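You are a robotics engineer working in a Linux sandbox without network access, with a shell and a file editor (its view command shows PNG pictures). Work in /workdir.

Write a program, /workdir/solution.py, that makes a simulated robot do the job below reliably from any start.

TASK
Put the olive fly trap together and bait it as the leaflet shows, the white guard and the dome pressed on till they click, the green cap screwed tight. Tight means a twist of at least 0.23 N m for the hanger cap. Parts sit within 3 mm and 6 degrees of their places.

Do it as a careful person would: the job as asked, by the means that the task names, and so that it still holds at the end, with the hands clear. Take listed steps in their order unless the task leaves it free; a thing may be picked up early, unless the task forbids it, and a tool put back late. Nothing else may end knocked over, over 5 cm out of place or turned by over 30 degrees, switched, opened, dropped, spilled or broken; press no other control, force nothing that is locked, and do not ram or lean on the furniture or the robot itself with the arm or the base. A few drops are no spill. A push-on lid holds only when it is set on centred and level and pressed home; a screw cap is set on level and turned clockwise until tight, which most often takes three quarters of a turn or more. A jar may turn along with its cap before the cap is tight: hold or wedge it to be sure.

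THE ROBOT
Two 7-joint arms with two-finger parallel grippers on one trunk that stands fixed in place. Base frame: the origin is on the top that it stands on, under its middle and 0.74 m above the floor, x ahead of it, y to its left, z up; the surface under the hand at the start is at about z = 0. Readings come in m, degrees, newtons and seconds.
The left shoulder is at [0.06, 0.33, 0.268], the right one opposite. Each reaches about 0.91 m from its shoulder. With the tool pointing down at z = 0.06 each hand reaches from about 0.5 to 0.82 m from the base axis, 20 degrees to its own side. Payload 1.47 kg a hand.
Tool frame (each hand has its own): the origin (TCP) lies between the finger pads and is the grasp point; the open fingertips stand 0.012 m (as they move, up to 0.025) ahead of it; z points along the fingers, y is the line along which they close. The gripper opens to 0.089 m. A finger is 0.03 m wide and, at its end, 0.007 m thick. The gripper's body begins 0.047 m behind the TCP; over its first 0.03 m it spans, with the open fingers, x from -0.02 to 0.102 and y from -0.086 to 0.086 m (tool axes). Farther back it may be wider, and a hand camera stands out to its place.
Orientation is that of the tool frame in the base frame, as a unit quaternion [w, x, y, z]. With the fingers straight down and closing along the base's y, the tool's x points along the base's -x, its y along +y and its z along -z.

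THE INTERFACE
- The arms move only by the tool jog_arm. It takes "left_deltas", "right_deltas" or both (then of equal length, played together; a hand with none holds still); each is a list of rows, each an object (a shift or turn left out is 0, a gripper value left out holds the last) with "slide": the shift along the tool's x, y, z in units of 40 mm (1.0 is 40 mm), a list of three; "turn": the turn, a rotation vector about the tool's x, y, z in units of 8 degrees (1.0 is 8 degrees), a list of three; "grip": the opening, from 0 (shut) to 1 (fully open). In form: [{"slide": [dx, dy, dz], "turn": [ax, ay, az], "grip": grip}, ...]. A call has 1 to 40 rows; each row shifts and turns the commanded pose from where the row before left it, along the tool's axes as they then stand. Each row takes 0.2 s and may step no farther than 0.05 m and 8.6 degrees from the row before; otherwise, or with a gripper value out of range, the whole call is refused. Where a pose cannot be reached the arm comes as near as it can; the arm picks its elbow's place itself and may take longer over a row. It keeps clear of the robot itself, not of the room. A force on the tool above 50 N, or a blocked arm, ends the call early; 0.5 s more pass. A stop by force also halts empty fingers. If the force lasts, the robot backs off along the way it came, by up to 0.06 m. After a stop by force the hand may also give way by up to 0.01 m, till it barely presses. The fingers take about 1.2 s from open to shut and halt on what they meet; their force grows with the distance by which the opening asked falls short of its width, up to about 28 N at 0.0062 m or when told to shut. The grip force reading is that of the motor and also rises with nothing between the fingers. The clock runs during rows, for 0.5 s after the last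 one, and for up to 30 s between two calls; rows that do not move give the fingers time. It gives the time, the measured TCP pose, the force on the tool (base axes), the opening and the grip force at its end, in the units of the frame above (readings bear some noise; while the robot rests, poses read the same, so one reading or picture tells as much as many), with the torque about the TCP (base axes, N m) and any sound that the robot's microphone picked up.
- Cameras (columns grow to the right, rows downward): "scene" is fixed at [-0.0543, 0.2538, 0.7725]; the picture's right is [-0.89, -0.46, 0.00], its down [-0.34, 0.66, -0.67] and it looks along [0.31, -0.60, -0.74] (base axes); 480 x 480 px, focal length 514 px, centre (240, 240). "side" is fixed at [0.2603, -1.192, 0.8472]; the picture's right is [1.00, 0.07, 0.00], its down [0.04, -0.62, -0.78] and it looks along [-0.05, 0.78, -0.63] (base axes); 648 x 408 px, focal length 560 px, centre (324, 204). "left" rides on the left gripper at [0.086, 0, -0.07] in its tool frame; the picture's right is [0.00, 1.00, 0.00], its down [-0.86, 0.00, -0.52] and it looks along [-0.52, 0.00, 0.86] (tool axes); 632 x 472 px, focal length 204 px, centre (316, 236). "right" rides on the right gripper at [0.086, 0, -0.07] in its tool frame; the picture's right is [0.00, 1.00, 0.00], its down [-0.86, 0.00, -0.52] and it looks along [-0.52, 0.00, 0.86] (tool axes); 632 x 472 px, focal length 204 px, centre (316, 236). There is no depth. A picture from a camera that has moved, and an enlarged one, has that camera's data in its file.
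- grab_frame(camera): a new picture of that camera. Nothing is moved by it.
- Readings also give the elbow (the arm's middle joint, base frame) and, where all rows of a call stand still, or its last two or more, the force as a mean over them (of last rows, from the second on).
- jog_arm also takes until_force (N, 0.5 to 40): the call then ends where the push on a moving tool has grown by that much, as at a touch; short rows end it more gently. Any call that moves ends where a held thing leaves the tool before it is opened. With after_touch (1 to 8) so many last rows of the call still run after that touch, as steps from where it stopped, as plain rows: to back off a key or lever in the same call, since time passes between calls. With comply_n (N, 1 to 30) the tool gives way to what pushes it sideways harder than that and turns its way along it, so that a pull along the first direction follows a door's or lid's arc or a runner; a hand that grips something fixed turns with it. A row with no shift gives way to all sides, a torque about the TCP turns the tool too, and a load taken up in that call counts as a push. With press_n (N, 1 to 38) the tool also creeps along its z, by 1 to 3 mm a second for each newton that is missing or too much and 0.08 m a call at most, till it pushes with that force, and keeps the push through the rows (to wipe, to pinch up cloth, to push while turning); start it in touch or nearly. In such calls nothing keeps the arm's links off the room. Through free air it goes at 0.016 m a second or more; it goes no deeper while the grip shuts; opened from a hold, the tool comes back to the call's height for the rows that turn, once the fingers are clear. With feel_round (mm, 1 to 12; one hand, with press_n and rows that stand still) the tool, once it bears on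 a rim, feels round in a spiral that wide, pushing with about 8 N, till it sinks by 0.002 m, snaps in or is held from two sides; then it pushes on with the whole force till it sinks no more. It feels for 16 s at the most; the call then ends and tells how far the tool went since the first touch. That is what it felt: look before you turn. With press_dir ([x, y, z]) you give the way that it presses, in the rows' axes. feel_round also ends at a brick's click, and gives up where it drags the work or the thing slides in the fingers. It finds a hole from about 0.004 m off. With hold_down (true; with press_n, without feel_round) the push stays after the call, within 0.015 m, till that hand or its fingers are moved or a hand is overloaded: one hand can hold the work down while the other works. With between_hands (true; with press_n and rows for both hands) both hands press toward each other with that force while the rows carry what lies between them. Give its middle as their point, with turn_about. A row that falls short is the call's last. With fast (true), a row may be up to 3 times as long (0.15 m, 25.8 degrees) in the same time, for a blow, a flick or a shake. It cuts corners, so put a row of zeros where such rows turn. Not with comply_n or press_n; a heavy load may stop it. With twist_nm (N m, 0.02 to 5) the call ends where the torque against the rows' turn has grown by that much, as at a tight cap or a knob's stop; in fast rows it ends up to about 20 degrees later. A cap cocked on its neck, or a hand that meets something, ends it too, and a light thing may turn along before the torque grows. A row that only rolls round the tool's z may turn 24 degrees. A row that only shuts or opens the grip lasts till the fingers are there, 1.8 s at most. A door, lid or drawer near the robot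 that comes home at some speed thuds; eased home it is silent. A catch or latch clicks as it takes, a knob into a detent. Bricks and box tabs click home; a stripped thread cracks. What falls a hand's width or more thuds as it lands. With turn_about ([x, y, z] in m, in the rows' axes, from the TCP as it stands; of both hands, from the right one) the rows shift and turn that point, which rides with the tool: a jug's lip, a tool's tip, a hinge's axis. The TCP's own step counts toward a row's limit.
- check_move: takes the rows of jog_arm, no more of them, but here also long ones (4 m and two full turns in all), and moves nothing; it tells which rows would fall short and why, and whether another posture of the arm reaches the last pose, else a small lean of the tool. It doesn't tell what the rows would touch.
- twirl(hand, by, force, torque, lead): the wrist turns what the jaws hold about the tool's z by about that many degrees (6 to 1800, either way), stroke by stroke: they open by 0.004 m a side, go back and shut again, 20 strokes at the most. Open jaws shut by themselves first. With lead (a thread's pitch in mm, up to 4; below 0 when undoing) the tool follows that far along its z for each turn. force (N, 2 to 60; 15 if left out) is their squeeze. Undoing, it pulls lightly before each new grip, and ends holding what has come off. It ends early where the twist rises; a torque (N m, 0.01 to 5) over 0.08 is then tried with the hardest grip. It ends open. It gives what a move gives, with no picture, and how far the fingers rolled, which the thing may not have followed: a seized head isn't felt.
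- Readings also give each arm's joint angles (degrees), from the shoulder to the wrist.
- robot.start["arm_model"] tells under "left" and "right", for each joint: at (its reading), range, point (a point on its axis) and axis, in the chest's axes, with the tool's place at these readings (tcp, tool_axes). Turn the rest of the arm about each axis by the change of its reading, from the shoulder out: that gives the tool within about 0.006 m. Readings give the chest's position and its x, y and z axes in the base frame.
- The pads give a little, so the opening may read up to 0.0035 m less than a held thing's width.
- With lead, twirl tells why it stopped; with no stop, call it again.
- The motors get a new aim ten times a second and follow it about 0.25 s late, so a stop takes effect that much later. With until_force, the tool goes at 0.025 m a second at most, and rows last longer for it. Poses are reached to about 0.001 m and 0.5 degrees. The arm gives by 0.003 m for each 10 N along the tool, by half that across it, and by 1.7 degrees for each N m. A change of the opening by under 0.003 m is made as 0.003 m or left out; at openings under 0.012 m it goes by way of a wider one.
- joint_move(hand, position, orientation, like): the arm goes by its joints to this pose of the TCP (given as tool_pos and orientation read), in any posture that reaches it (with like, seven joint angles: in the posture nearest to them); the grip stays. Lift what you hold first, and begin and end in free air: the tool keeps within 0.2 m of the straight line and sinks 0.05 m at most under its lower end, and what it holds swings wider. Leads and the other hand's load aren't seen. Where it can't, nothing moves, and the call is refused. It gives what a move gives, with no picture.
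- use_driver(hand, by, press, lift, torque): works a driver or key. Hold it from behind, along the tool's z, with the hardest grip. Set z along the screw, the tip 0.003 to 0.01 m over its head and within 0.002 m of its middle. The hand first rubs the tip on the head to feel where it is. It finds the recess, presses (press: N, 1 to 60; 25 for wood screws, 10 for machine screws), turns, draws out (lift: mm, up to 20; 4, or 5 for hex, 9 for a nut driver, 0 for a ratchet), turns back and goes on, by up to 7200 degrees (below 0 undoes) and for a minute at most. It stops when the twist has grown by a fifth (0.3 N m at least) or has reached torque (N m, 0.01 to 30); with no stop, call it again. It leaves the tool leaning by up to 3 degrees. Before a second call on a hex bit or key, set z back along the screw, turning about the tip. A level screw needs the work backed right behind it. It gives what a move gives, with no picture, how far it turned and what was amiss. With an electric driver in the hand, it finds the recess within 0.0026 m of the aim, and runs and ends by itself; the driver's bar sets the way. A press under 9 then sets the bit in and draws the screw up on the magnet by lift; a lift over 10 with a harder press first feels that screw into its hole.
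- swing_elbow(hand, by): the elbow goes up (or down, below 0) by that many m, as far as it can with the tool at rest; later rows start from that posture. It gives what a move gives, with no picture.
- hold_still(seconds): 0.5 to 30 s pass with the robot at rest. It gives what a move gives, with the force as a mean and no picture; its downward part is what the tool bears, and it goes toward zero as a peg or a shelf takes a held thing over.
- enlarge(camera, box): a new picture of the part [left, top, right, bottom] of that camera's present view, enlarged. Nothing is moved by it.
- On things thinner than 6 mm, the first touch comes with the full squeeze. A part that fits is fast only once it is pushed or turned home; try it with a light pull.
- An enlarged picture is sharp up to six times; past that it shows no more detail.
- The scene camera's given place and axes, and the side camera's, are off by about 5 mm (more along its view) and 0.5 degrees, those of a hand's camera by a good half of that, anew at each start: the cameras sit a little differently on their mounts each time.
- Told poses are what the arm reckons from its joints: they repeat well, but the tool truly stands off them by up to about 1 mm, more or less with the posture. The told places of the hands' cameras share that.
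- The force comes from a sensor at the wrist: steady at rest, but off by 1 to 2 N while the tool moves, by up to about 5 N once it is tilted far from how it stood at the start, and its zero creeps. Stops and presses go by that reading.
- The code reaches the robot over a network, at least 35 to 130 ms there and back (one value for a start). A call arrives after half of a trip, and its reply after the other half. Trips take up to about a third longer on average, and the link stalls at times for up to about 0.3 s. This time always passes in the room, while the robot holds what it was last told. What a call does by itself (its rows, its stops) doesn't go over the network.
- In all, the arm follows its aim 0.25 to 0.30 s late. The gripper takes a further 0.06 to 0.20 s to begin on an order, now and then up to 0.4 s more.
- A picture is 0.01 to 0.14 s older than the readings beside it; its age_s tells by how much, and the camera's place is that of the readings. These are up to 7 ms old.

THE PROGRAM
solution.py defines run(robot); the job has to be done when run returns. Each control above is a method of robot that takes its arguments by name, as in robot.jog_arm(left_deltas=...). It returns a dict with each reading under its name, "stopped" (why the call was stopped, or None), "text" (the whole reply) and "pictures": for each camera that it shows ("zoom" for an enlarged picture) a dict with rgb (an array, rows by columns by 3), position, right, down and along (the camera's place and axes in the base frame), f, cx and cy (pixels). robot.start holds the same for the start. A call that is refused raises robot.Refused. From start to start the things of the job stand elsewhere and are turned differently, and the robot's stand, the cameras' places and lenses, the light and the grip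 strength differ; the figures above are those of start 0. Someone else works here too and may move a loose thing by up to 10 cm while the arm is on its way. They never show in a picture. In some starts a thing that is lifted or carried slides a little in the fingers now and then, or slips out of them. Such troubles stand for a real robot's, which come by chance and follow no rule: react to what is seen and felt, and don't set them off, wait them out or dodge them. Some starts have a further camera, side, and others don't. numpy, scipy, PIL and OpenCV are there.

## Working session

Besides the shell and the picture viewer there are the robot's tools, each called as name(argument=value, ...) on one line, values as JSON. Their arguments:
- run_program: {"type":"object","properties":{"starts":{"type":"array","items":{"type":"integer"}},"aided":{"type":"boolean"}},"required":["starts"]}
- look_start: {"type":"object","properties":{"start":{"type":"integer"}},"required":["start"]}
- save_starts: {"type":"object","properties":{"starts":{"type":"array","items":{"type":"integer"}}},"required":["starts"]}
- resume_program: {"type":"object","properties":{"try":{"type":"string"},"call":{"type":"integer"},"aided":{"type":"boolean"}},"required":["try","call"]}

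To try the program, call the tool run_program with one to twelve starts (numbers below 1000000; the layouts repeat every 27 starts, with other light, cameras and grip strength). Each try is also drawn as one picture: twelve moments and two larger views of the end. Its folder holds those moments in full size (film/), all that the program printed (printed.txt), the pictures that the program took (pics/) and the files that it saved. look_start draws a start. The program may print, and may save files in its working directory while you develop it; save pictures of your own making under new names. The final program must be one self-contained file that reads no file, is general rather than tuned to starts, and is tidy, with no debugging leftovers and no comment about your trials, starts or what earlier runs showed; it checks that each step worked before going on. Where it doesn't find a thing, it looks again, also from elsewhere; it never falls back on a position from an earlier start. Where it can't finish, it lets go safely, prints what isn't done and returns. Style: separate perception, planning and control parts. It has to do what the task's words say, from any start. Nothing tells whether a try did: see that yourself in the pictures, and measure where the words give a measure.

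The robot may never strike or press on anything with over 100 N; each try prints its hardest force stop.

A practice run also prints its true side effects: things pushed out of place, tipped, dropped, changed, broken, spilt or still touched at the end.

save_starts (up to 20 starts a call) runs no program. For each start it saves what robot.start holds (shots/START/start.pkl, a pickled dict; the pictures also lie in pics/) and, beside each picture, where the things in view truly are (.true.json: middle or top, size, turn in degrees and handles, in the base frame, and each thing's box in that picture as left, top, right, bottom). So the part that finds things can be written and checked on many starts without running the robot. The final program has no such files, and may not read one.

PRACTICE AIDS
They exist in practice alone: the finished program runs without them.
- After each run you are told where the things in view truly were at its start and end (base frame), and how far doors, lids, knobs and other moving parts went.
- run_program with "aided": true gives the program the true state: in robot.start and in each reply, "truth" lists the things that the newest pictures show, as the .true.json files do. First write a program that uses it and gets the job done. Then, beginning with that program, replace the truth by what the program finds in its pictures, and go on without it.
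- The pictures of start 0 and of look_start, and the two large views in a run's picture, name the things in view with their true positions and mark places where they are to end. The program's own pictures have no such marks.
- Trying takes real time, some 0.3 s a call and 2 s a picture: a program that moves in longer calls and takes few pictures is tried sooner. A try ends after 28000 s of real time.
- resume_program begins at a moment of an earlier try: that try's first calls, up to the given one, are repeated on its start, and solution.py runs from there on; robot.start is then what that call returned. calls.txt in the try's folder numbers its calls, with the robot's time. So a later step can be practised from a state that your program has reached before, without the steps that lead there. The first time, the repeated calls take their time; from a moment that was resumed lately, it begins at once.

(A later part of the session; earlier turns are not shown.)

```bash
cd /workdir && cat src/d_planning.py
```

```text
# ======================================================================================
# Planning
# ======================================================================================

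Grasp = namedtuple("Grasp", "cost hand tool way_out width opening")  # way_out: the direction in which the hand backs off
Load = namedtuple("Load", "thing hold width")  # hold: the thing's frame in the tool frame

YAWS = np.arange(0.0, 360.0, 15.0)
WRIST_SPHERES = np.array([(0, 0, -0.19, 0.05), (0, 0, -0.25, 0.06)])
ROLL_LIMIT = 122.0
LEAN_RANGE = (-58.0, 40.0)
APPROACH = 0.07
SELF_MARGIN, FOOT_MARGIN = 0.02, 0.007
TRAVEL_HEIGHT = 0.20
TABLET_OFFSET = 0.0045
PAD_CLEARANCE, LOWEST_GRIP = 0.0016, 0.008


def penalty(room, least, plenty):
    """0 with plenty of room, rising to 1 at the least that will do, and infinite below that."""
    return np.where(room < least, np.inf, np.clip((plenty - room) / (plenty - least), 0, 1) ** 2)


def likeness(grasp, other):
    """1 for a grasp that repeats another, less if only the hand and its lean are the same."""
    if grasp.hand != other.hand or abs(attitude(grasp.tool)[1] - attitude(other.tool)[1]) > 5:
        return 0.0
    return 1.0 if np.abs(grasp.tool - other.tool).max() < 0.3 and apart(grasp.tool, other.tool) < 0.015 else 0.3


def raised(frames, height):
    frames = np.array(frames)
    frames[..., 2, 3] += height
    return frames


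def at_height(frame, z):
    return raised(frame, z - frame[2, 3])


def upright_lean(hold):
    """The lean of the tool at which a held thing stands upright."""
    return float(np.degrees(np.arctan2(-hold[0, 2], -hold[2, 2])))


def tilt_at(hold, lean):
    """How far a held thing is from upright when the tool has this lean."""
    return angle_between(tool_axes(0, lean) @ hold[:3, 2], UP)


def stands_up(shape, hold, lean):
    return tilt_at(hold, lean) < shape.rights_from + 1.5


def release_leans(shape, hold, taken_at):
    """Groups of leans at which to let go of a thing: best so that it stands, else so that it lies on its side, else as it was taken.

    The mildest lean of a group comes last.
    """
    upright = upright_lean(hold)
    leans = np.clip(upright - np.sign(upright) * np.arange(0, min(abs(upright), shape.rights_from) + 1, 15), *LEAN_RANGE)
    standing = [lean for lean in dict.fromkeys(leans) if stands_up(shape, hold, lean)]
    on_side = [lean for lean in sorted(range(-50, 41, 5), key=abs) for tilt in shape.lying_tilts[:1] if abs(tilt_at(hold, lean) - tilt) < 8]
    return [leans for leans in (standing, on_side[:1], [taken_at]) if leans]


def tool_for(hold, origin, yaw, lean):
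    """The tool pose that puts the origin of a held thing at `origin`."""
    axes = tool_axes(yaw, lean)
    return pose(origin - axes @ hold[:3, 3], axes)


def hold_of(thing, tool):
    """A thing's frame in the tool frame once the jaws have centred it."""
    seen = np.linalg.inv(tool) @ thing.frame
    axis = unit(seen[:3, 2] * ([0, 1, 0] if abs(seen[1, 2]) > 0.7 else [1, 0, 1]))
    if thing.shape.reversible and axis[2] > 0:
        axis = -axis
    return pose(carry(seen, thing.shape.middle) * [1, 0, 1] - thing.shape.height / 2 * axis, axes_along(axis, seen[:3, 0]))


def follow_thing(tool, was, thing):
    """A tool pose at a thing, moved along with the thing from the frame where it was."""
    before = carry(was, thing.shape.middle)
    spin = wrap(heading(thing.frame[:3, 2]) - heading(was[:3, 2]), 180) if 45 < thing.tilt < 135 else 0.0
    return pose(thing.middle + turn(UP, spin) @ (tool[:3, 3] - before), turn(UP, spin) @ tool[:3, :3])


class Planner:
    """Chooses hands, grasps and ways that are in reach and keep clear of everything."""

    def __init__(self, arms, world):
        self.arms, self.world = arms, world
        self._robot = {}
        for hand, other in zip(HANDS, HANDS[::-1]):
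            rest = self.lookouts(other)[0]
            gripper = gripper_spheres(FULL_OPENING)
            gripper = gripper[gripper[:, 3] > 0.012]
            shunned = np.vstack([column_spheres(arms), np.column_stack([carry(rest, gripper[:, :3]), gripper[:, 3]]),
                                 np.column_stack([arms[other].link_centres(self.posture(other, rest))[0], arms[other].radii])])
            shunned[:, 3] += np.where(shunned[:, 2] > 0, SELF_MARGIN, FOOT_MARGIN)
            self._robot[hand] = np.vstack([mast_spheres(), shunned])

    def around(self, hand, bearing, radius, z, lean=0.0):
        """A tool pose at a bearing from the shoulder (positive: away from the other arm), its camera outward."""
        shoulder = self.arms[hand].shoulder
        bearing *= np.sign(shoulder[1])
        return pose([*(shoulder + radius * level_direction(bearing))[:2], z], tool_axes(bearing + 180, lean))

    def drawn_in(self, hand, tool):
        """A high pose at an easy distance from the shoulder, about on the way to this one."""
        shoulder = self.arms[hand].shoulder
        return self.around(hand, np.clip(heading(tool[:3, 3] - shoulder) * np.sign(shoulder[1]), -45, 70), 0.33, 0.35)

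    def lookouts(self, hand):
        """Poses from which a hand's camera overlooks its half of the table. The first is its place of rest."""
        return [self.around(hand, 70, 0.35, 0.35), self.around(hand, 5, 0.28, 0.35), self.around(hand, -50, 0.36, 0.35)]

    def further_lookouts(self, hand):
        """Poses for looking into the corners that the usual ones leave out."""
        return [self.around(hand, bearing, radius, 0.3, lean)
                for bearing, radius, lean in ((-75, 0.3, 10), (-25, 0.42, -15), (35, 0.42, -15), (95, 0.3, 10))]

    def posture(self, hand, tool):
        return self.arms[hand].upright_postures(tool[None])[0][0]

    # ---- how good a pose is ----

    @staticmethod
    def body(opening, load=None):
        """The hand, and what it holds, as spheres in the tool frame."""
        spheres = [gripper_spheres(opening), WRIST_SPHERES]
        if load:
            skin = carry(load.hold, load.thing.shape.skin)
            spheres.append(np.column_stack([skin, np.zeros(len(skin))]))
        return np.vstack(spheres)

    @staticmethod
    def _placed(tools, spheres):
        return np.einsum("nab,kb->nka", tools[:, :3, :3], spheres[:, :3]) + tools[:, None, :3, 3]

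    def room(self, tools, spheres, skip=()):
        """The least distance of the spheres from the things on the table."""
        return (self.world.gap(self._placed(tools, spheres), skip, 0.08) - 1.1 * spheres[:, 3]).min(-1)

    def headroom(self, tools, spheres):
        """The least distance of the spheres from the table."""
        return (self._placed(tools, spheres)[..., 2] - spheres[:, 3]).min(-1)

    def _self_gap(self, hand, postures, opening):
        """The least distance of the hand and the forearm from the rest of the robot."""
        arm = self.arms[hand]
        links, gripper = arm.link_centres(postures), gripper_spheres(opening)
        gripper = gripper[(gripper[:, 3] > 0.01) | (np.abs(gripper[:, 0]) > 0.01) & (gripper[:, 2] > gripper[:, 2].max() - 0.001)]
        outer = np.concatenate([links[:, -6:], self._placed(arm.tool_poses(postures), gripper)], axis=1)
        radii = np.concatenate([arm.radii[-6:], gripper[:, 3]])
        own = (np.linalg.norm(outer[:, :, None] - links[:, None, :6], axis=-1) - radii[:, None] - arm.radii[:6]).min(axis=(1, 2))
        return np.minimum(own, sphere_gap(outer, radii, self._robot[hand]))

    def strain(self, hand, tools, opening=0.05, roll_limit=ROLL_LIMIT):
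        """How awkward each pose is for the arm; infinite where it cannot take it."""
        arm = self.arms[hand]
        postures, reached = arm.upright_postures(tools)
        elbow, wrist, roll = postures[:, 3], postures[:, 5], np.abs(postures[:, 6])
        cost = (penalty(arm.slack(postures)[:, :6].min(axis=1), 2, 20) + penalty(elbow, 28, 60)
                + 2 * penalty(wrist, 12, 45) + 3 * penalty(170 - roll, 0, 105)
                + 3 * penalty(self._self_gap(hand, postures, opening), 0.002, 0.045))
        return np.where(reached & (roll < roll_limit), cost, np.inf)

    def _approach_cost(self, hand, tools, opening, skip, ways_out=UP, roll_limit=ROLL_LIMIT):
        """How good it is to come up to each pose in a straight line, with a free view. Where the hand has no room, the arm is not asked."""
        spheres = self.body(opening)
        stages = np.array([tools] * 3)
        stages[..., :3, 3] += np.multiply.outer([0, APPROACH / 2, APPROACH], np.broadcast_to(ways_out, (len(tools), 3)))
        room = np.min([self.room(stage, spheres, skip) for stage in stages], axis=0)
        cost = 3 * penalty(room, 0.002, 0.025) + penalty(self.headroom(tools, spheres[spheres[:, 3] > 0.01]), 0.003, 0.012)
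        cost += ramp(-self.world.backdrop_gap(self._placed(tools, HAND_CAMERA[None])[:, 0] * [1, 1, 0]), -0.02, 0.02)
        for stage in stages[[0, 2]]:
            fit = np.isfinite(cost)
            if fit.any():
                cost[fit] += self.strain(hand, stage[fit], opening, roll_limit) / 2
        return cost

    # ---- grasps ----

    def _grasps(self, thing, tools, width, extra, roll_limit=ROLL_LIMIT):
        """Those of the tool poses that will do as grasps, the best first. `extra` holds further costs for each hand."""
        grasps, tools = [], np.array(tools)
        skip = self.world.trap() if thing is self.world.base else [thing]
        leaning = tools[:, 2, 2] > -0.99
        for spare, slanted, awkward in ((0.018, False, 0.0), (0.018, True, 0.1), (0.008, False, 0.7), (0.008, True, 0.8)):
            opening, ways_out = width + spare, -tools[:, :3, 2] if slanted else np.tile(UP, (len(tools), 1))
            bulk = self.body(opening)[self.body(opening)[:, 3] > 0.01]
            free = (self.headroom(tools, self.body(width)) > 0.0002) & (self.room(tools, bulk) > 0.002) & (leaning | (not slanted))
            for hand in HANDS:
                fit = free & np.isfinite(extra[hand])
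                if fit.any():
                    cost = self._approach_cost(hand, tools[fit], opening, skip, ways_out[fit], roll_limit) + extra[hand][fit] + awkward
                    grasps += [Grasp(c, hand, tool, way_out, width, opening)
                               for c, tool, way_out in zip(cost, tools[fit], ways_out[fit]) if np.isfinite(c)]
        return sorted(grasps, key=lambda grasp: grasp.cost)

    @staticmethod
    def _seating_loads(thing):
        """The ways of holding a thing from above in which it can be put on its seat."""
        shape = thing.shape
        width = 2 * shape.grip_radius
        return [Load(thing, pose([offset, 0, shape.grip_height + fingertip_reach(width)], tool_axes(0)), width)
                for offset in ((TABLET_OFFSET, -TABLET_OFFSET) if shape is TABLET else (0.0,))]

    def _seating_cost(self, hand, load):
        return min((cost for cost, _ in self.placings(hand, load)), default=np.inf)

    def seating_costs(self, thing):
        """For each hand, how hard it is to put a thing on its seat where the trap now stands."""
        return {hand: min(self._seating_cost(hand, load) for load in self._seating_loads(thing)) for hand in HANDS}

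    def seating_grasps(self, thing):
        """Grasps from above with which the same hand can put an upright thing on its seat."""
        if thing.tilt > 20:
            return []
        loads = self._seating_loads(thing)
        tools = [tool_for(load.hold, thing.frame[:3, 3], yaw, 0) for load in loads for yaw in YAWS]
        extra = {hand: np.repeat([self._seating_cost(hand, load) for load in loads], len(YAWS)) for hand in HANDS}
        return self._grasps(thing, tools, loads[0].width, extra)

    def slanted_grasps(self, thing):
        """Grasps along its axis, for a part that has come to rest aslant on the trap."""
        load, axis = self._seating_loads(thing)[0], thing.frame[:3, 2]
        tips = carry(thing.frame, (thing.shape.grip_height + 0.001) * UP)
        axes = np.array([tool_axes(heading(axis) + skew, -thing.tilt * np.cos(np.radians(skew))) for skew in YAWS])
        tools = [pose(tips - fingertip_reach(load.width) * a[:, 2], a) for a in axes]
        extra = {hand: min(self._seating_cost(hand, load), 3.0) + penalty(-np.abs(axes[:, :, 1] @ axis), -0.14, 0) for hand in HANDS}
        return self._grasps(thing, tools, load.width, extra, 160)

    def bowl_grasps(self, thing):
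        """Grasps for a part that has fallen into the base, where the fingers only just fit between the funnel and the wall."""
        shape, centre = thing.shape, self.world.base.frame[:3, 3]
        width = 2 * shape.grip_radius
        if shape is TABLET:
            bearing = heading(thing.middle - centre)
            tips = BOWL_FLOOR + TABLET.grip_height if thing.tilt < 20 else RING_HEIGHT + 0.002
            place = centre + (RING_SEAT - TABLET_OFFSET) * level_direction(bearing) + (tips + fingertip_reach(width)) * UP
            tools, extra = np.array([pose(place, tool_axes(bearing + flip)) for flip in (0, 180)]), 0.0
        else:
            ways = list(product((0, 180), (-30, -15, 0, 15, 30), np.arange(-0.018, 0.019, 0.003), (0.001, 0.006)))
            tools = np.array([tool_for(pose([x, 0, fingertip_reach(width) - back], np.eye(3)), thing.middle, heading(thing.frame[:3, 2]) + flip, lean)
                              for flip, lean, x, back in ways])
            holds = [hold_of(thing, tool) for tool in tools]
            extra = [abs(lean) / 60 + (x / 0.012) ** 2 - 100 * back + 2 * (not stands_up(shape, hold, release_leans(shape, hold, lean)[0][0]))
                     for (_, lean, x, back), hold in zip(ways, holds)]
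            extra += penalty(np.min([self.room(raised(tools, z), self.body(width + 0.007), [thing]) for z in (0, 0.01, 0.02)], axis=0), 0.0005, 0.004)
        return [Grasp(cost, hand, tool, UP, width, width + 0.007) for hand in HANDS
                for cost, tool in zip(extra + self._approach_cost(hand, tools, width, [thing] + self.world.trap(), roll_limit=160), tools)
                if np.isfinite(cost)]

    def staging_grasps(self, thing):
        """Grasps with which a thing can be put elsewhere on the table; those with which it can be stood up on the spot cost least."""
        shape, lift = self.world.handle(thing)
        axis, lies = thing.frame[:3, 2], thing.tilt > 20
        if lies:
            yaws = YAWS[::2] if thing.tilt > 160 else heading(axis) + np.array([0, 180])
            attitudes = list(product(yaws, (-58, -52, -45, -38, -30, -20, -10, 0, 10, 20, 28, 34, 40)))
        else:
            attitudes = list(product(YAWS, (-50, -35, -20, 0, 10, 20, 30, 40)))
        width, floor = 2 * shape.waist_radius, lift + (shape.grip_height if shape in (DOME, BASE) else PAD_CLEARANCE)
        tools, releases, costs = [], [], []
        for end in (1, -1) if shape.reversible and lies else (1,):
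            point = thing.middle + end * (lift + shape.waist_height - thing.shape.height / 2) * axis
            point[2] = max(point[2], LOWEST_GRIP)
            for yaw, lean in attitudes:
                axes = tool_axes(yaw, lean)
                hold = pose([0, 0, 0], axes_along(end * axis @ axes))
                last = release_leans(shape, hold, lean)[0][-1] if lies else lean
                outlook = lies * penalty(last, -60, -25) if stands_up(shape, hold, last) else max(4.0, tilt_at(hold, last) / 12 - 4)
                release = tool_axes(yaw, last)
                for cost, spot in self._pad_spots(width, axes, point[2] - floor, release, lift + shape.waist_height - floor):
                    tools.append(pose(point - axes @ spot, axes))
                    releases.append(pose(point + 0.01 * UP, release))
                    costs.append(cost + abs(lean) / 60 + outlook)
        if not tools:
            return []
        extra = {hand: costs + lies * np.minimum(self.strain(hand, np.array(releases)), 2.5) for hand in HANDS}
        return self._grasps(thing, tools, width, extra, 160)

    def endwise_grasps(self, thing):
        """Grasps by its two ends, for a thing that has rolled up against something and has no room for a finger beside it."""
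        if abs(thing.tilt - 90) > 15:
            return []
        shape, depth, tools, costs = thing.shape, thing.middle[2] - PAD_CLEARANCE, [], []
        beyond_tips = [(0.0, (fingertip_reach(shape.height) + shape.hub) * UP)]
        for flip, skew, lean in product((90, 270), (0, -12, 12), (-45, -30, -22, -15, 0, 15, 30)):
            axes = tool_axes(heading(thing.frame[:3, 2]) + flip + skew, lean)
            for cost, spot in beyond_tips if shape.hub else self._pad_spots(shape.height, axes, depth, axes, depth):
                tools.append(pose(thing.middle - axes @ spot, axes))
                costs.append(5.0 + cost + abs(lean) / 60 + abs(skew) / 12)
        return self._grasps(thing, tools, shape.height, dict.fromkeys(HANDS, np.array(costs)), 168)

    @staticmethod
    def _pad_spots(width, axes, depth, last_axes, last_depth):
        """Where between the pads to have a point of a thing, as (cost, place in the tool frame).

        The pads may reach `depth` below the point as they take it, and should keep within `last_depth` as they let it go.
        Besides the safest spot there is one nearer to the fingertips, for a thing that stands in a corner.
        """
        tip = fingertip_reach(width)
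        spots = np.array([(x, 0, tip - back) for x in np.arange(-0.011, 0.0111, 0.001) for back in np.arange(0.003, 0.022, 0.001)])
        corners = np.array([(-0.016, 0, tip), (0.016, 0, tip)]) - spots[:, None]
        cover = np.minimum(0.016 - np.abs(spots[:, 0]), tip - spots[:, 2])
        fall = np.maximum(0.0, -last_depth - (corners @ last_axes[2]).min(axis=1))
        cost = np.where((corners @ axes[2]).min(axis=1) > -depth, 2 * np.clip(1 - cover / 0.012, 0, 1) ** 2 + 100 * fall, np.inf)
        reach = spots @ axes.T @ unit(axes[:, 2] * [1, 1, 0])
        return [(cost[i], spots[i]) for i in {np.argmin(cost), np.argmin(cost - 90 * reach)} if np.isfinite(cost[i])]

    # ---- where to put things ----

    def placings(self, hand, load):
        """Tool poses that put a held thing on its seat, as (cost, pose), the best first."""
        shape, hold = load.thing.shape, load.hold
        lean = upright_lean(hold)
        origin = (self.world.base.frame @ load.thing.seat)[:3, 3]
        tips = (np.linalg.inv(hold) @ [0, 0, fingertip_reach(load.width), 1])[:3]
        if abs(lean) > 10 or tilt_at(hold, lean) > 10 or tips[2] < shape.grip_height - 0.005 or np.hypot(*tips[:2]) > 0.011:
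            return []
        yaws = YAWS
        if shape is TABLET:
            offset = -(tool_axes(0, lean) @ (hold[:3, 3] - [0, 0, fingertip_reach(load.width)]))[0]
            if abs(abs(offset) - TABLET_OFFSET) > 0.0016 + 0.1 * (tips[2] - shape.grip_height) or abs(lean) > 6:
                return []
            yaws = [heading(origin - self.world.base.frame[:3, 3]) + (180 if offset > 0 else 0)]
        tools = np.array([tool_for(hold, origin, yaw, lean) for yaw in yaws])
        cost = self._approach_cost(hand, tools, load.width + 0.01, [load.thing] + self.world.trap())
        return [(cost[i], tools[i]) for i in np.argsort(cost) if np.isfinite(cost[i])]

    def _free_spots(self, load, here, shunned):
        """Spots on the table with room for what is held, and their costs: nearness counts, and distance from the shunned places."""
        spots = grid(np.arange(0.1, 0.52, 0.03), self.world.midline + np.arange(-0.45, 0.46, 0.03)).reshape(-1, 3)
        spots = np.vstack([here * [1, 1, 0], spots])
        probes = spots + [0, 0, 0.02]
        free = np.minimum(self.world.gap(probes, within=0.2), sphere_gap(probes[:, None], 0.03, self.world.stand))
        cost = (2 * penalty(free - load.thing.shape.radius, 0.02, 0.075) + 4 * np.linalg.norm(spots - spots[0], axis=1)
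                + 2 * penalty(self.world.backdrop_gap(probes) - load.thing.shape.radius, 0.035, 0.11))
        for place in shunned:
            cost += 1.5 * np.exp(-(np.linalg.norm((spots - place)[:, :2], axis=1) / 0.06) ** 2)
        return spots[np.isfinite(cost)], cost[np.isfinite(cost)]

    def _handiness(self, hand, spots, spread):
        """How awkward it is for a hand to work straight down on each spot, and `spread` around it."""
        shoulder = self.arms[hand].shoulder
        shifts = [spread * level_direction(bearing) for bearing in (0, 90, 180, 270)] if spread else [0.0]
        return np.max([self.strain(hand, np.array([pose(spot + shift + z * UP, tool_axes(heading(spot - shoulder) + 180)) for spot in spots]))
                       for shift in shifts for z in (0.04, 0.16)], axis=0)

    def _righting_cost(self, shape, frames):
        """How hard it would be to take a part that lies with its middle in each of these frames so that it can be stood up."""
        lean = LEAN_RANGE[1] - (90 - shape.rights_from)
        tools = np.array([pose(frame[:3, 3], tool_axes(heading(frame[:3, 2]), lean)) for frame in frames])
        tools = raised(tools, np.maximum(0.03 - tools[:, 2, 3], 0.008))
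        return np.min([self._approach_cost(hand, tools, 2 * shape.waist_radius + 0.018, []) for hand in HANDS], axis=0)

    def set_downs(self, hand, load, start, leans, shunned, takers):
        """Tool poses with one of these leans that leave a held thing on a free spot, as (cost, pose), the best first.

        From there some hand must be able to go on with it: to stand it up if it lies, and else
        to take it from above, which is best done by one of the `takers`.
        """
        shape = load.thing.shape
        centred, stands = load.hold @ pose(shape.middle, np.eye(3)), stands_up(shape, load.hold, leans[0])
        spots, spot_costs = self._free_spots(load, (start @ centred)[:3, 3], shunned)
        if stands and len(spots):
            spread = 0.05 if load.thing is self.world.base else 0.0
            spot_costs += 2 * np.min([self._handiness(taker, spots, spread) + 1.5 * (taker not in takers) for taker in HANDS], axis=0)
        order = [i for i in np.argsort(spot_costs) if np.isfinite(spot_costs[i])]
        best = order[:60] + order[60::3]
        spheres, tools, costs = self.body(load.width, load), [], []
        for lean in leans:
            attitude_only = pose([0, 0, 0], tool_axes(0, lean))[None]
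            lowest = self.headroom(attitude_only, spheres)[0]
            fall = self.headroom(attitude_only, spheres[-len(shape.skin):])[0] - lowest
            for spin in np.arange(-180, 180, 30):
                tools += [at_height(tool_for(centred, spots[i], attitude(start)[0] + spin, lean), -lowest) for i in best]
                costs += list(spot_costs[best] + abs(spin) / 250 + 100 * fall + stands * tilt_at(load.hold, lean) / 40)
        if not tools:
            return []
        tools = np.array(tools)
        cost = costs + self._approach_cost(hand, tools, load.width + 0.012, [], roll_limit=ROLL_LIMIT + 10)
        fit = np.flatnonzero(np.isfinite(cost))
        if not stands and len(fit):
            cost[fit] += 2 * self._righting_cost(shape, tools[fit] @ centred)
        return [(cost[i], tools[i]) for i in np.argsort(cost) if np.isfinite(cost[i])]

    def viewpoints(self, hand, point, height, rolls=(0, 45, -45, 90, -90), back=0.0):
        """Poses with the fingers `height` above a point, or `back` beyond it as the camera sees it; the easiest first."""
        bearing = heading(point - self.arms[hand].shoulder)
        axes = [tool_axes(bearing + 180 + roll) for roll in rolls]
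        tools = np.array([pose(point + height * UP - back * a[:, 0], a) for a in axes])
        cost = self.strain(hand, tools) + penalty(self.room(tools, self.body(FULL_OPENING)), 0.01, 0.03)
        return [tools[i] for i in np.argsort(cost, kind="stable") if np.isfinite(cost[i])]

    def beside(self, hand, load, tool):
        """Poses next to one above the trap, from which the camera sees the base past the held dome."""
        shifts = [0.07 * (np.cos(a) * tool[:3, 0] + np.sin(a) * tool[:3, 1]) for a in np.radians([180, 140, -140, 100, -100])]
        tools = np.array([shifted(tool, shift * [1, 1, 0]) for shift in shifts])
        cost = self.strain(hand, tools) + penalty(self.room(tools, self.body(load.width, load)), 0.004, 0.01)
        return [tools[i] for i in np.argsort(cost + 0.1 * np.arange(len(cost))) if np.isfinite(cost[i])]

    def roll_range(self, hand, tool, joints):
        """How far the tool may be rolled over the trap: (back, on), clockwise from above counting as positive."""
        arm = self.arms[hand]
        middle = -joints[6] * np.sign(arm.axes[6] @ arm.tool[:3, 2])
        turns = np.arange(middle - 100, middle + 101, 10)
        tools = np.array([pose(tool[:3, 3], tool[:3, :3] @ turn(UP, degrees)) for degrees in turns])
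        free = np.isfinite(self.strain(hand, tools, roll_limit=180)) & (self.room(tools, self.body(0.064), self.world.trap()) > 0.008)
        blocked = turns[~free]
        return max([turns[0] - 10, *blocked[blocked < 0]]) + 10, min([turns[-1] + 10, *blocked[blocked > 0]]) - 10

    # ---- ways ----

    def ways_out(self, hand, tool, opening, load):
        """Poses a little way off in free air, the likeliest first: an empty hand backs off along its fingers, a load goes straight up."""
        outward = unit((tool[:3, 3] - self.arms[hand].shoulder) * [1, 1, 0])
        slants = [APPROACH * unit(UP + turn(UP, bearing) @ outward) for bearing in (0, 180, 90, 270)]
        shifts = [0.02 * UP] * bool(load) + [-APPROACH * tool[:3, 2], APPROACH * UP, *slants]
        spheres = self.body(opening, load)
        rooms = [self.room(np.array([shifted(tool, share * shift) for share in np.linspace(0, 1, 6)]), spheres) for shift in shifts]
        return [shifted(tool, shift) for shift, room in zip(shifts, rooms) if room.min() > min(room[0], 0.003) - 0.001]

    def sweep_is_free(self, hand, start, goal, opening):
        """Whether the empty hand keeps well clear of everything while the joints go evenly from one posture to another."""
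        postures = np.linspace(start, goal, 25)
        tools, spheres = self.arms[hand].tool_poses(postures), self.body(opening)
        return (self.room(tools, spheres).min() > 0.025 and self.headroom(tools, spheres).min() > 0.06
                and self._self_gap(hand, postures, opening).min() > 0.002)

    def route(self, hand, start, goal, opening, load=None):
        """Tool poses from start to goal: round the shoulder, over whatever is in the way. None if there is no way.

        An empty hand travels high. A load is kept as low as it can be, so that a slip does no harm.
        """
        shoulder = self.arms[hand].shoulder
        first, last = (np.array([heading(tool[:3, 3] - shoulder), np.hypot(*(tool[:3, 3] - shoulder)[:2]),
                                 wrap(attitude(tool)[0] - heading(tool[:3, 3] - shoulder) - 180), attitude(tool)[1]])
                       for tool in (start, goal))
        floor = 0.0 if load else TRAVEL_HEIGHT
        if apart(start, goal) < 0.03:
            floor = min(floor, max(start[2, 3], goal[2, 3]))
        outward = np.array([0, 1.0, 0, 0])
        detours = [[], [first + (0.38 - first[1]) * outward, last + (0.38 - last[1]) * outward],
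                   [np.r_[last[:2], first[2:]]], [np.r_[first[:2], last[2:]]],
                   [first + (last[1] - first[1]) * outward], [last + (first[1] - last[1]) * outward],
                   [first + 0.07 * outward, last + 0.07 * outward], [first - 0.07 * outward, last - 0.07 * outward]]
        for corners in detours:
            steps = [first]
            for corner in [*corners, last]:
                swing, stretch, roll, bow = np.abs(corner - steps[-1])
                count = max(np.hypot(stretch, np.radians(swing) * corner[1]) / 0.02, (roll + swing) / 10, bow / 10, 1)
                steps += list(np.linspace(steps[-1], corner, int(np.ceil(count)) + 1)[1:])
            tools = np.array([pose([*(shoulder + radius * level_direction(bearing))[:2], 0], tool_axes(bearing + 180 + spin, lean))
                              for bearing, radius, spin, lean in steps])
            spheres = self.body(opening, load)
            tools[:, 2, 3] = self._heights(tools, spheres, floor, start[2, 3], goal[2, 3])
            gaps = np.minimum(self.room(tools, spheres), sphere_gap(self._placed(tools, spheres), spheres[:, 3], self.world.stand))
            if gaps[1:].min() > 0.002 and np.isfinite(self.strain(hand, tools[1:], opening, 175)).all():
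                return [*tools, goal]
        return None

    def _heights(self, tools, spheres, floor, start, goal):
        """Heights for a row of tool poses that clear all things: one rise and one fall, neither too steep."""
        heights = np.arange(max(floor, 0.02), 0.44, 0.012)
        room = np.array([self.room(raised(tools, z), spheres) for z in heights])
        cramped = room < np.minimum(0.018, room.max(axis=0) - 0.001)
        needed = np.maximum(np.maximum(0.02 - self.headroom(tools, spheres), floor), (cramped * (heights[:, None] + 0.012)).max(axis=0))
        needed = ndimage.maximum_filter1d(needed, 3)
        needed[[0, -1]] = np.maximum(needed[[0, -1]], [start, goal])
        needed = np.minimum(np.maximum.accumulate(needed), np.maximum.accumulate(needed[::-1])[::-1])
        index = np.arange(len(needed))
        return (needed - 0.03 * np.abs(index - index[:, None])).max(axis=1)
```

```bash
cd /workdir && cat src/e_control.py
```

```text
# ======================================================================================
# Control
# ======================================================================================

class Control:
    """Moves the arms, and tells what they feel and hear."""

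    def __init__(self, robot):
        self.robot, self.reading = robot, robot.start
        self.held = dict.fromkeys(HANDS)
        self.aims = {hand: self.tool(hand) for hand in HANDS}
        self.clicks = 0

    def tool(self, hand):
        w, x, y, z = self.reading[f"{hand}_orientation"]
        return pose(self.reading[f"{hand}_tool_pos"], Rotation.from_quat([x, y, z, w]).as_matrix())

    def opening(self, hand):
        return self.reading[f"{hand}_width"]

    def joints(self, hand):
        return np.array(self.reading[f"{hand}_joint angles"])

    def twist(self, hand):
        return self.reading[f"{hand}_ft_torque"][2]

    def _note(self, hand, reading, aim=None, feeling=False):
        """Takes in a reply. True if the call ended at the touch that it was feeling for.

        Rows count from the commanded pose, which the arm follows only to within its play: so that
        pose is kept here, and taken from the readings only when the robot has changed it.
        """
        self.reading = reading
        kept = aim is not None and not reading.get("stopped") and np.abs((aim - self.tool(hand)) * [0.1, 0.1, 0.1, 1]).max() < 0.0018
        self.aims[hand] = aim if kept else self.tool(hand)
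        self.clicks += any(sound in str(reading.get("heard", "")) for sound in ("snap", "click"))
        stopped = reading.get("stopped") or ""
        if self.held[hand] and ("left the tool" in stopped or self.opening(hand) < self.held[hand] - 0.006):
            self.held[hand] = None
            raise Setback("it slipped out of the fingers")
        if stopped and not feeling:
            raise Setback(f"the arm {stopped}")
        if any("out of reach" in key for key in reading):
            raise Setback("the arm fell short")
        return bool(stopped)

    def _jog(self, hand, rows, aim=None, **options):
        try:
            reading = self.robot.jog_arm(**{f"{hand}_deltas": rows}, **options)
        except self.robot.Refused as refusal:
            raise Setback(f"a move was refused: {refusal}") from refusal
        return self._note(hand, reading, aim, "until_force" in options or "twist_nm" in options)

    @staticmethod
    def _row(start, goal):
        step = np.linalg.inv(start) @ goal
        return {"slide": (step[:3, 3] / 0.04).tolist(), "turn": (Rotation.from_matrix(step[:3, :3]).as_rotvec(degrees=True) / 8).tolist()}

    @staticmethod
    def _pace_out(start, path, stride):
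        """Poses along a path, about a stride or a matching turn apart."""
        corners = [start, *path]
        turns = [Rotation.from_matrix(a[:3, :3].T @ b[:3, :3]).as_rotvec() for a, b in zip(corners, path)]
        legs = [max(np.linalg.norm(b[:3, 3] - a[:3, 3]) / stride, np.degrees(np.linalg.norm(spin)) / 7, 1e-6)
                for a, b, spin in zip(corners, path, turns)]
        marks = np.concatenate([[0], np.cumsum(legs)])
        poses = []
        for mark in np.linspace(0, marks[-1], int(np.ceil(marks[-1])) + 1)[1:]:
            i = min(np.searchsorted(marks, mark), len(legs)) - 1
            share, a, b = (mark - marks[i]) / legs[i], corners[i], path[i]
            poses.append(pose(a[:3, 3] + share * (b[:3, 3] - a[:3, 3]), a[:3, :3] @ Rotation.from_rotvec(share * turns[i]).as_matrix()))
        return poses

    def can_follow(self, hand, path):
        """Whether the robot itself finds every pose of a path in reach."""
        poses = [self.aims[hand]] + self._pace_out(self.aims[hand], path, 0.02)
        poses = [poses[i] for i in np.linspace(0, len(poses) - 1, min(len(poses), 41)).round().astype(int)]
        try:
            reply = self.robot.check_move(**{f"{hand}_deltas": [self._row(a, b) for a, b in zip(poses, poses[1:])]})
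        except self.robot.Refused:
            return False
        return not any("fall short" in key for key in reply)

    def follow(self, hand, path, stride=0.022, **options):
        """Moves along a path, a stride at a time. True if it ended early at a touch that was asked for."""
        poses = self._pace_out(self.aims[hand], path, stride)
        for first in range(0, len(poses), 40):
            part = poses[first:first + 40]
            if self._jog(hand, [self._row(a, b) for a, b in zip([self.aims[hand]] + part, part)], part[-1], **options):
                return True
        return False

    def rise(self, hand, height, stride=0.015):
        self.follow(hand, [raised(self.aims[hand], height)], stride)

    def feel_down(self, hand, goal, force=4.0, stride=0.002):
        """Moves slowly to a pose. True if it met something on the way."""
        return self.follow(hand, [goal], stride, until_force=force)

    def take_posture(self, hand, tool, posture):
        """Goes to a pose by the joints. False if the robot finds no way there."""
        x, y, z, w = Rotation.from_matrix(tool[:3, :3]).as_quat().tolist()
        try:
            reading = self.robot.joint_move(hand=hand, position=tool[:3, 3].tolist(), orientation=[w, x, y, z], like=posture.tolist())
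        except self.robot.Refused:
            return False
        self._note(hand, reading, tool)
        return True

    def open(self, hand, opening):
        self.held[hand] = None
        self._jog(hand, [{"grip": float(min(1.0, opening / FULL_OPENING))}], self.aims[hand])

    def shut(self, hand, width, excess=0.003):
        """Shuts the fingers. True if they hold something of about this width."""
        self._jog(hand, [{"grip": 0.0}], self.aims[hand])
        if -0.003 < self.opening(hand) - width < excess:
            self.held[hand] = self.opening(hand)
        return self.held[hand] is not None

    def weigh(self, hand):
        """The weight that hangs on the hand, give or take the sensor's zero."""
        self._note(hand, self.robot.hold_still(seconds=1.0), self.aims[hand])
        return -self.reading[f"{hand}_force"][2]

    def press_till_click(self, hand):
        """Pushes down, harder each time, till something clicks. True if it did."""
        clicks = self.clicks
        for force in (20, 28, 35, 40):
            self.feel_down(hand, raised(self.tool(hand), -0.03), force, 0.0015)
            if self.clicks > clicks:
                return True
        return False

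    def roll(self, hand, degrees, step, **options):
        """Turns the tool about its axis; clockwise from above is positive. True if a twist ended it."""
        count = int(np.ceil(abs(degrees) / step))
        return self._jog(hand, [{"turn": [0.0, 0.0, degrees / count / 8]}] * count, **options)

    def bear(self, hand, force, degrees=0.0):
        """Pushes down with a force, turns clockwise and rests, so that the twist can be read."""
        rows = [{"turn": [0.0, 0.0, degrees / 16]}] * 2 + [{}] * 3 if degrees else [{}] * 8
        self._jog(hand, rows, press_n=force)
```

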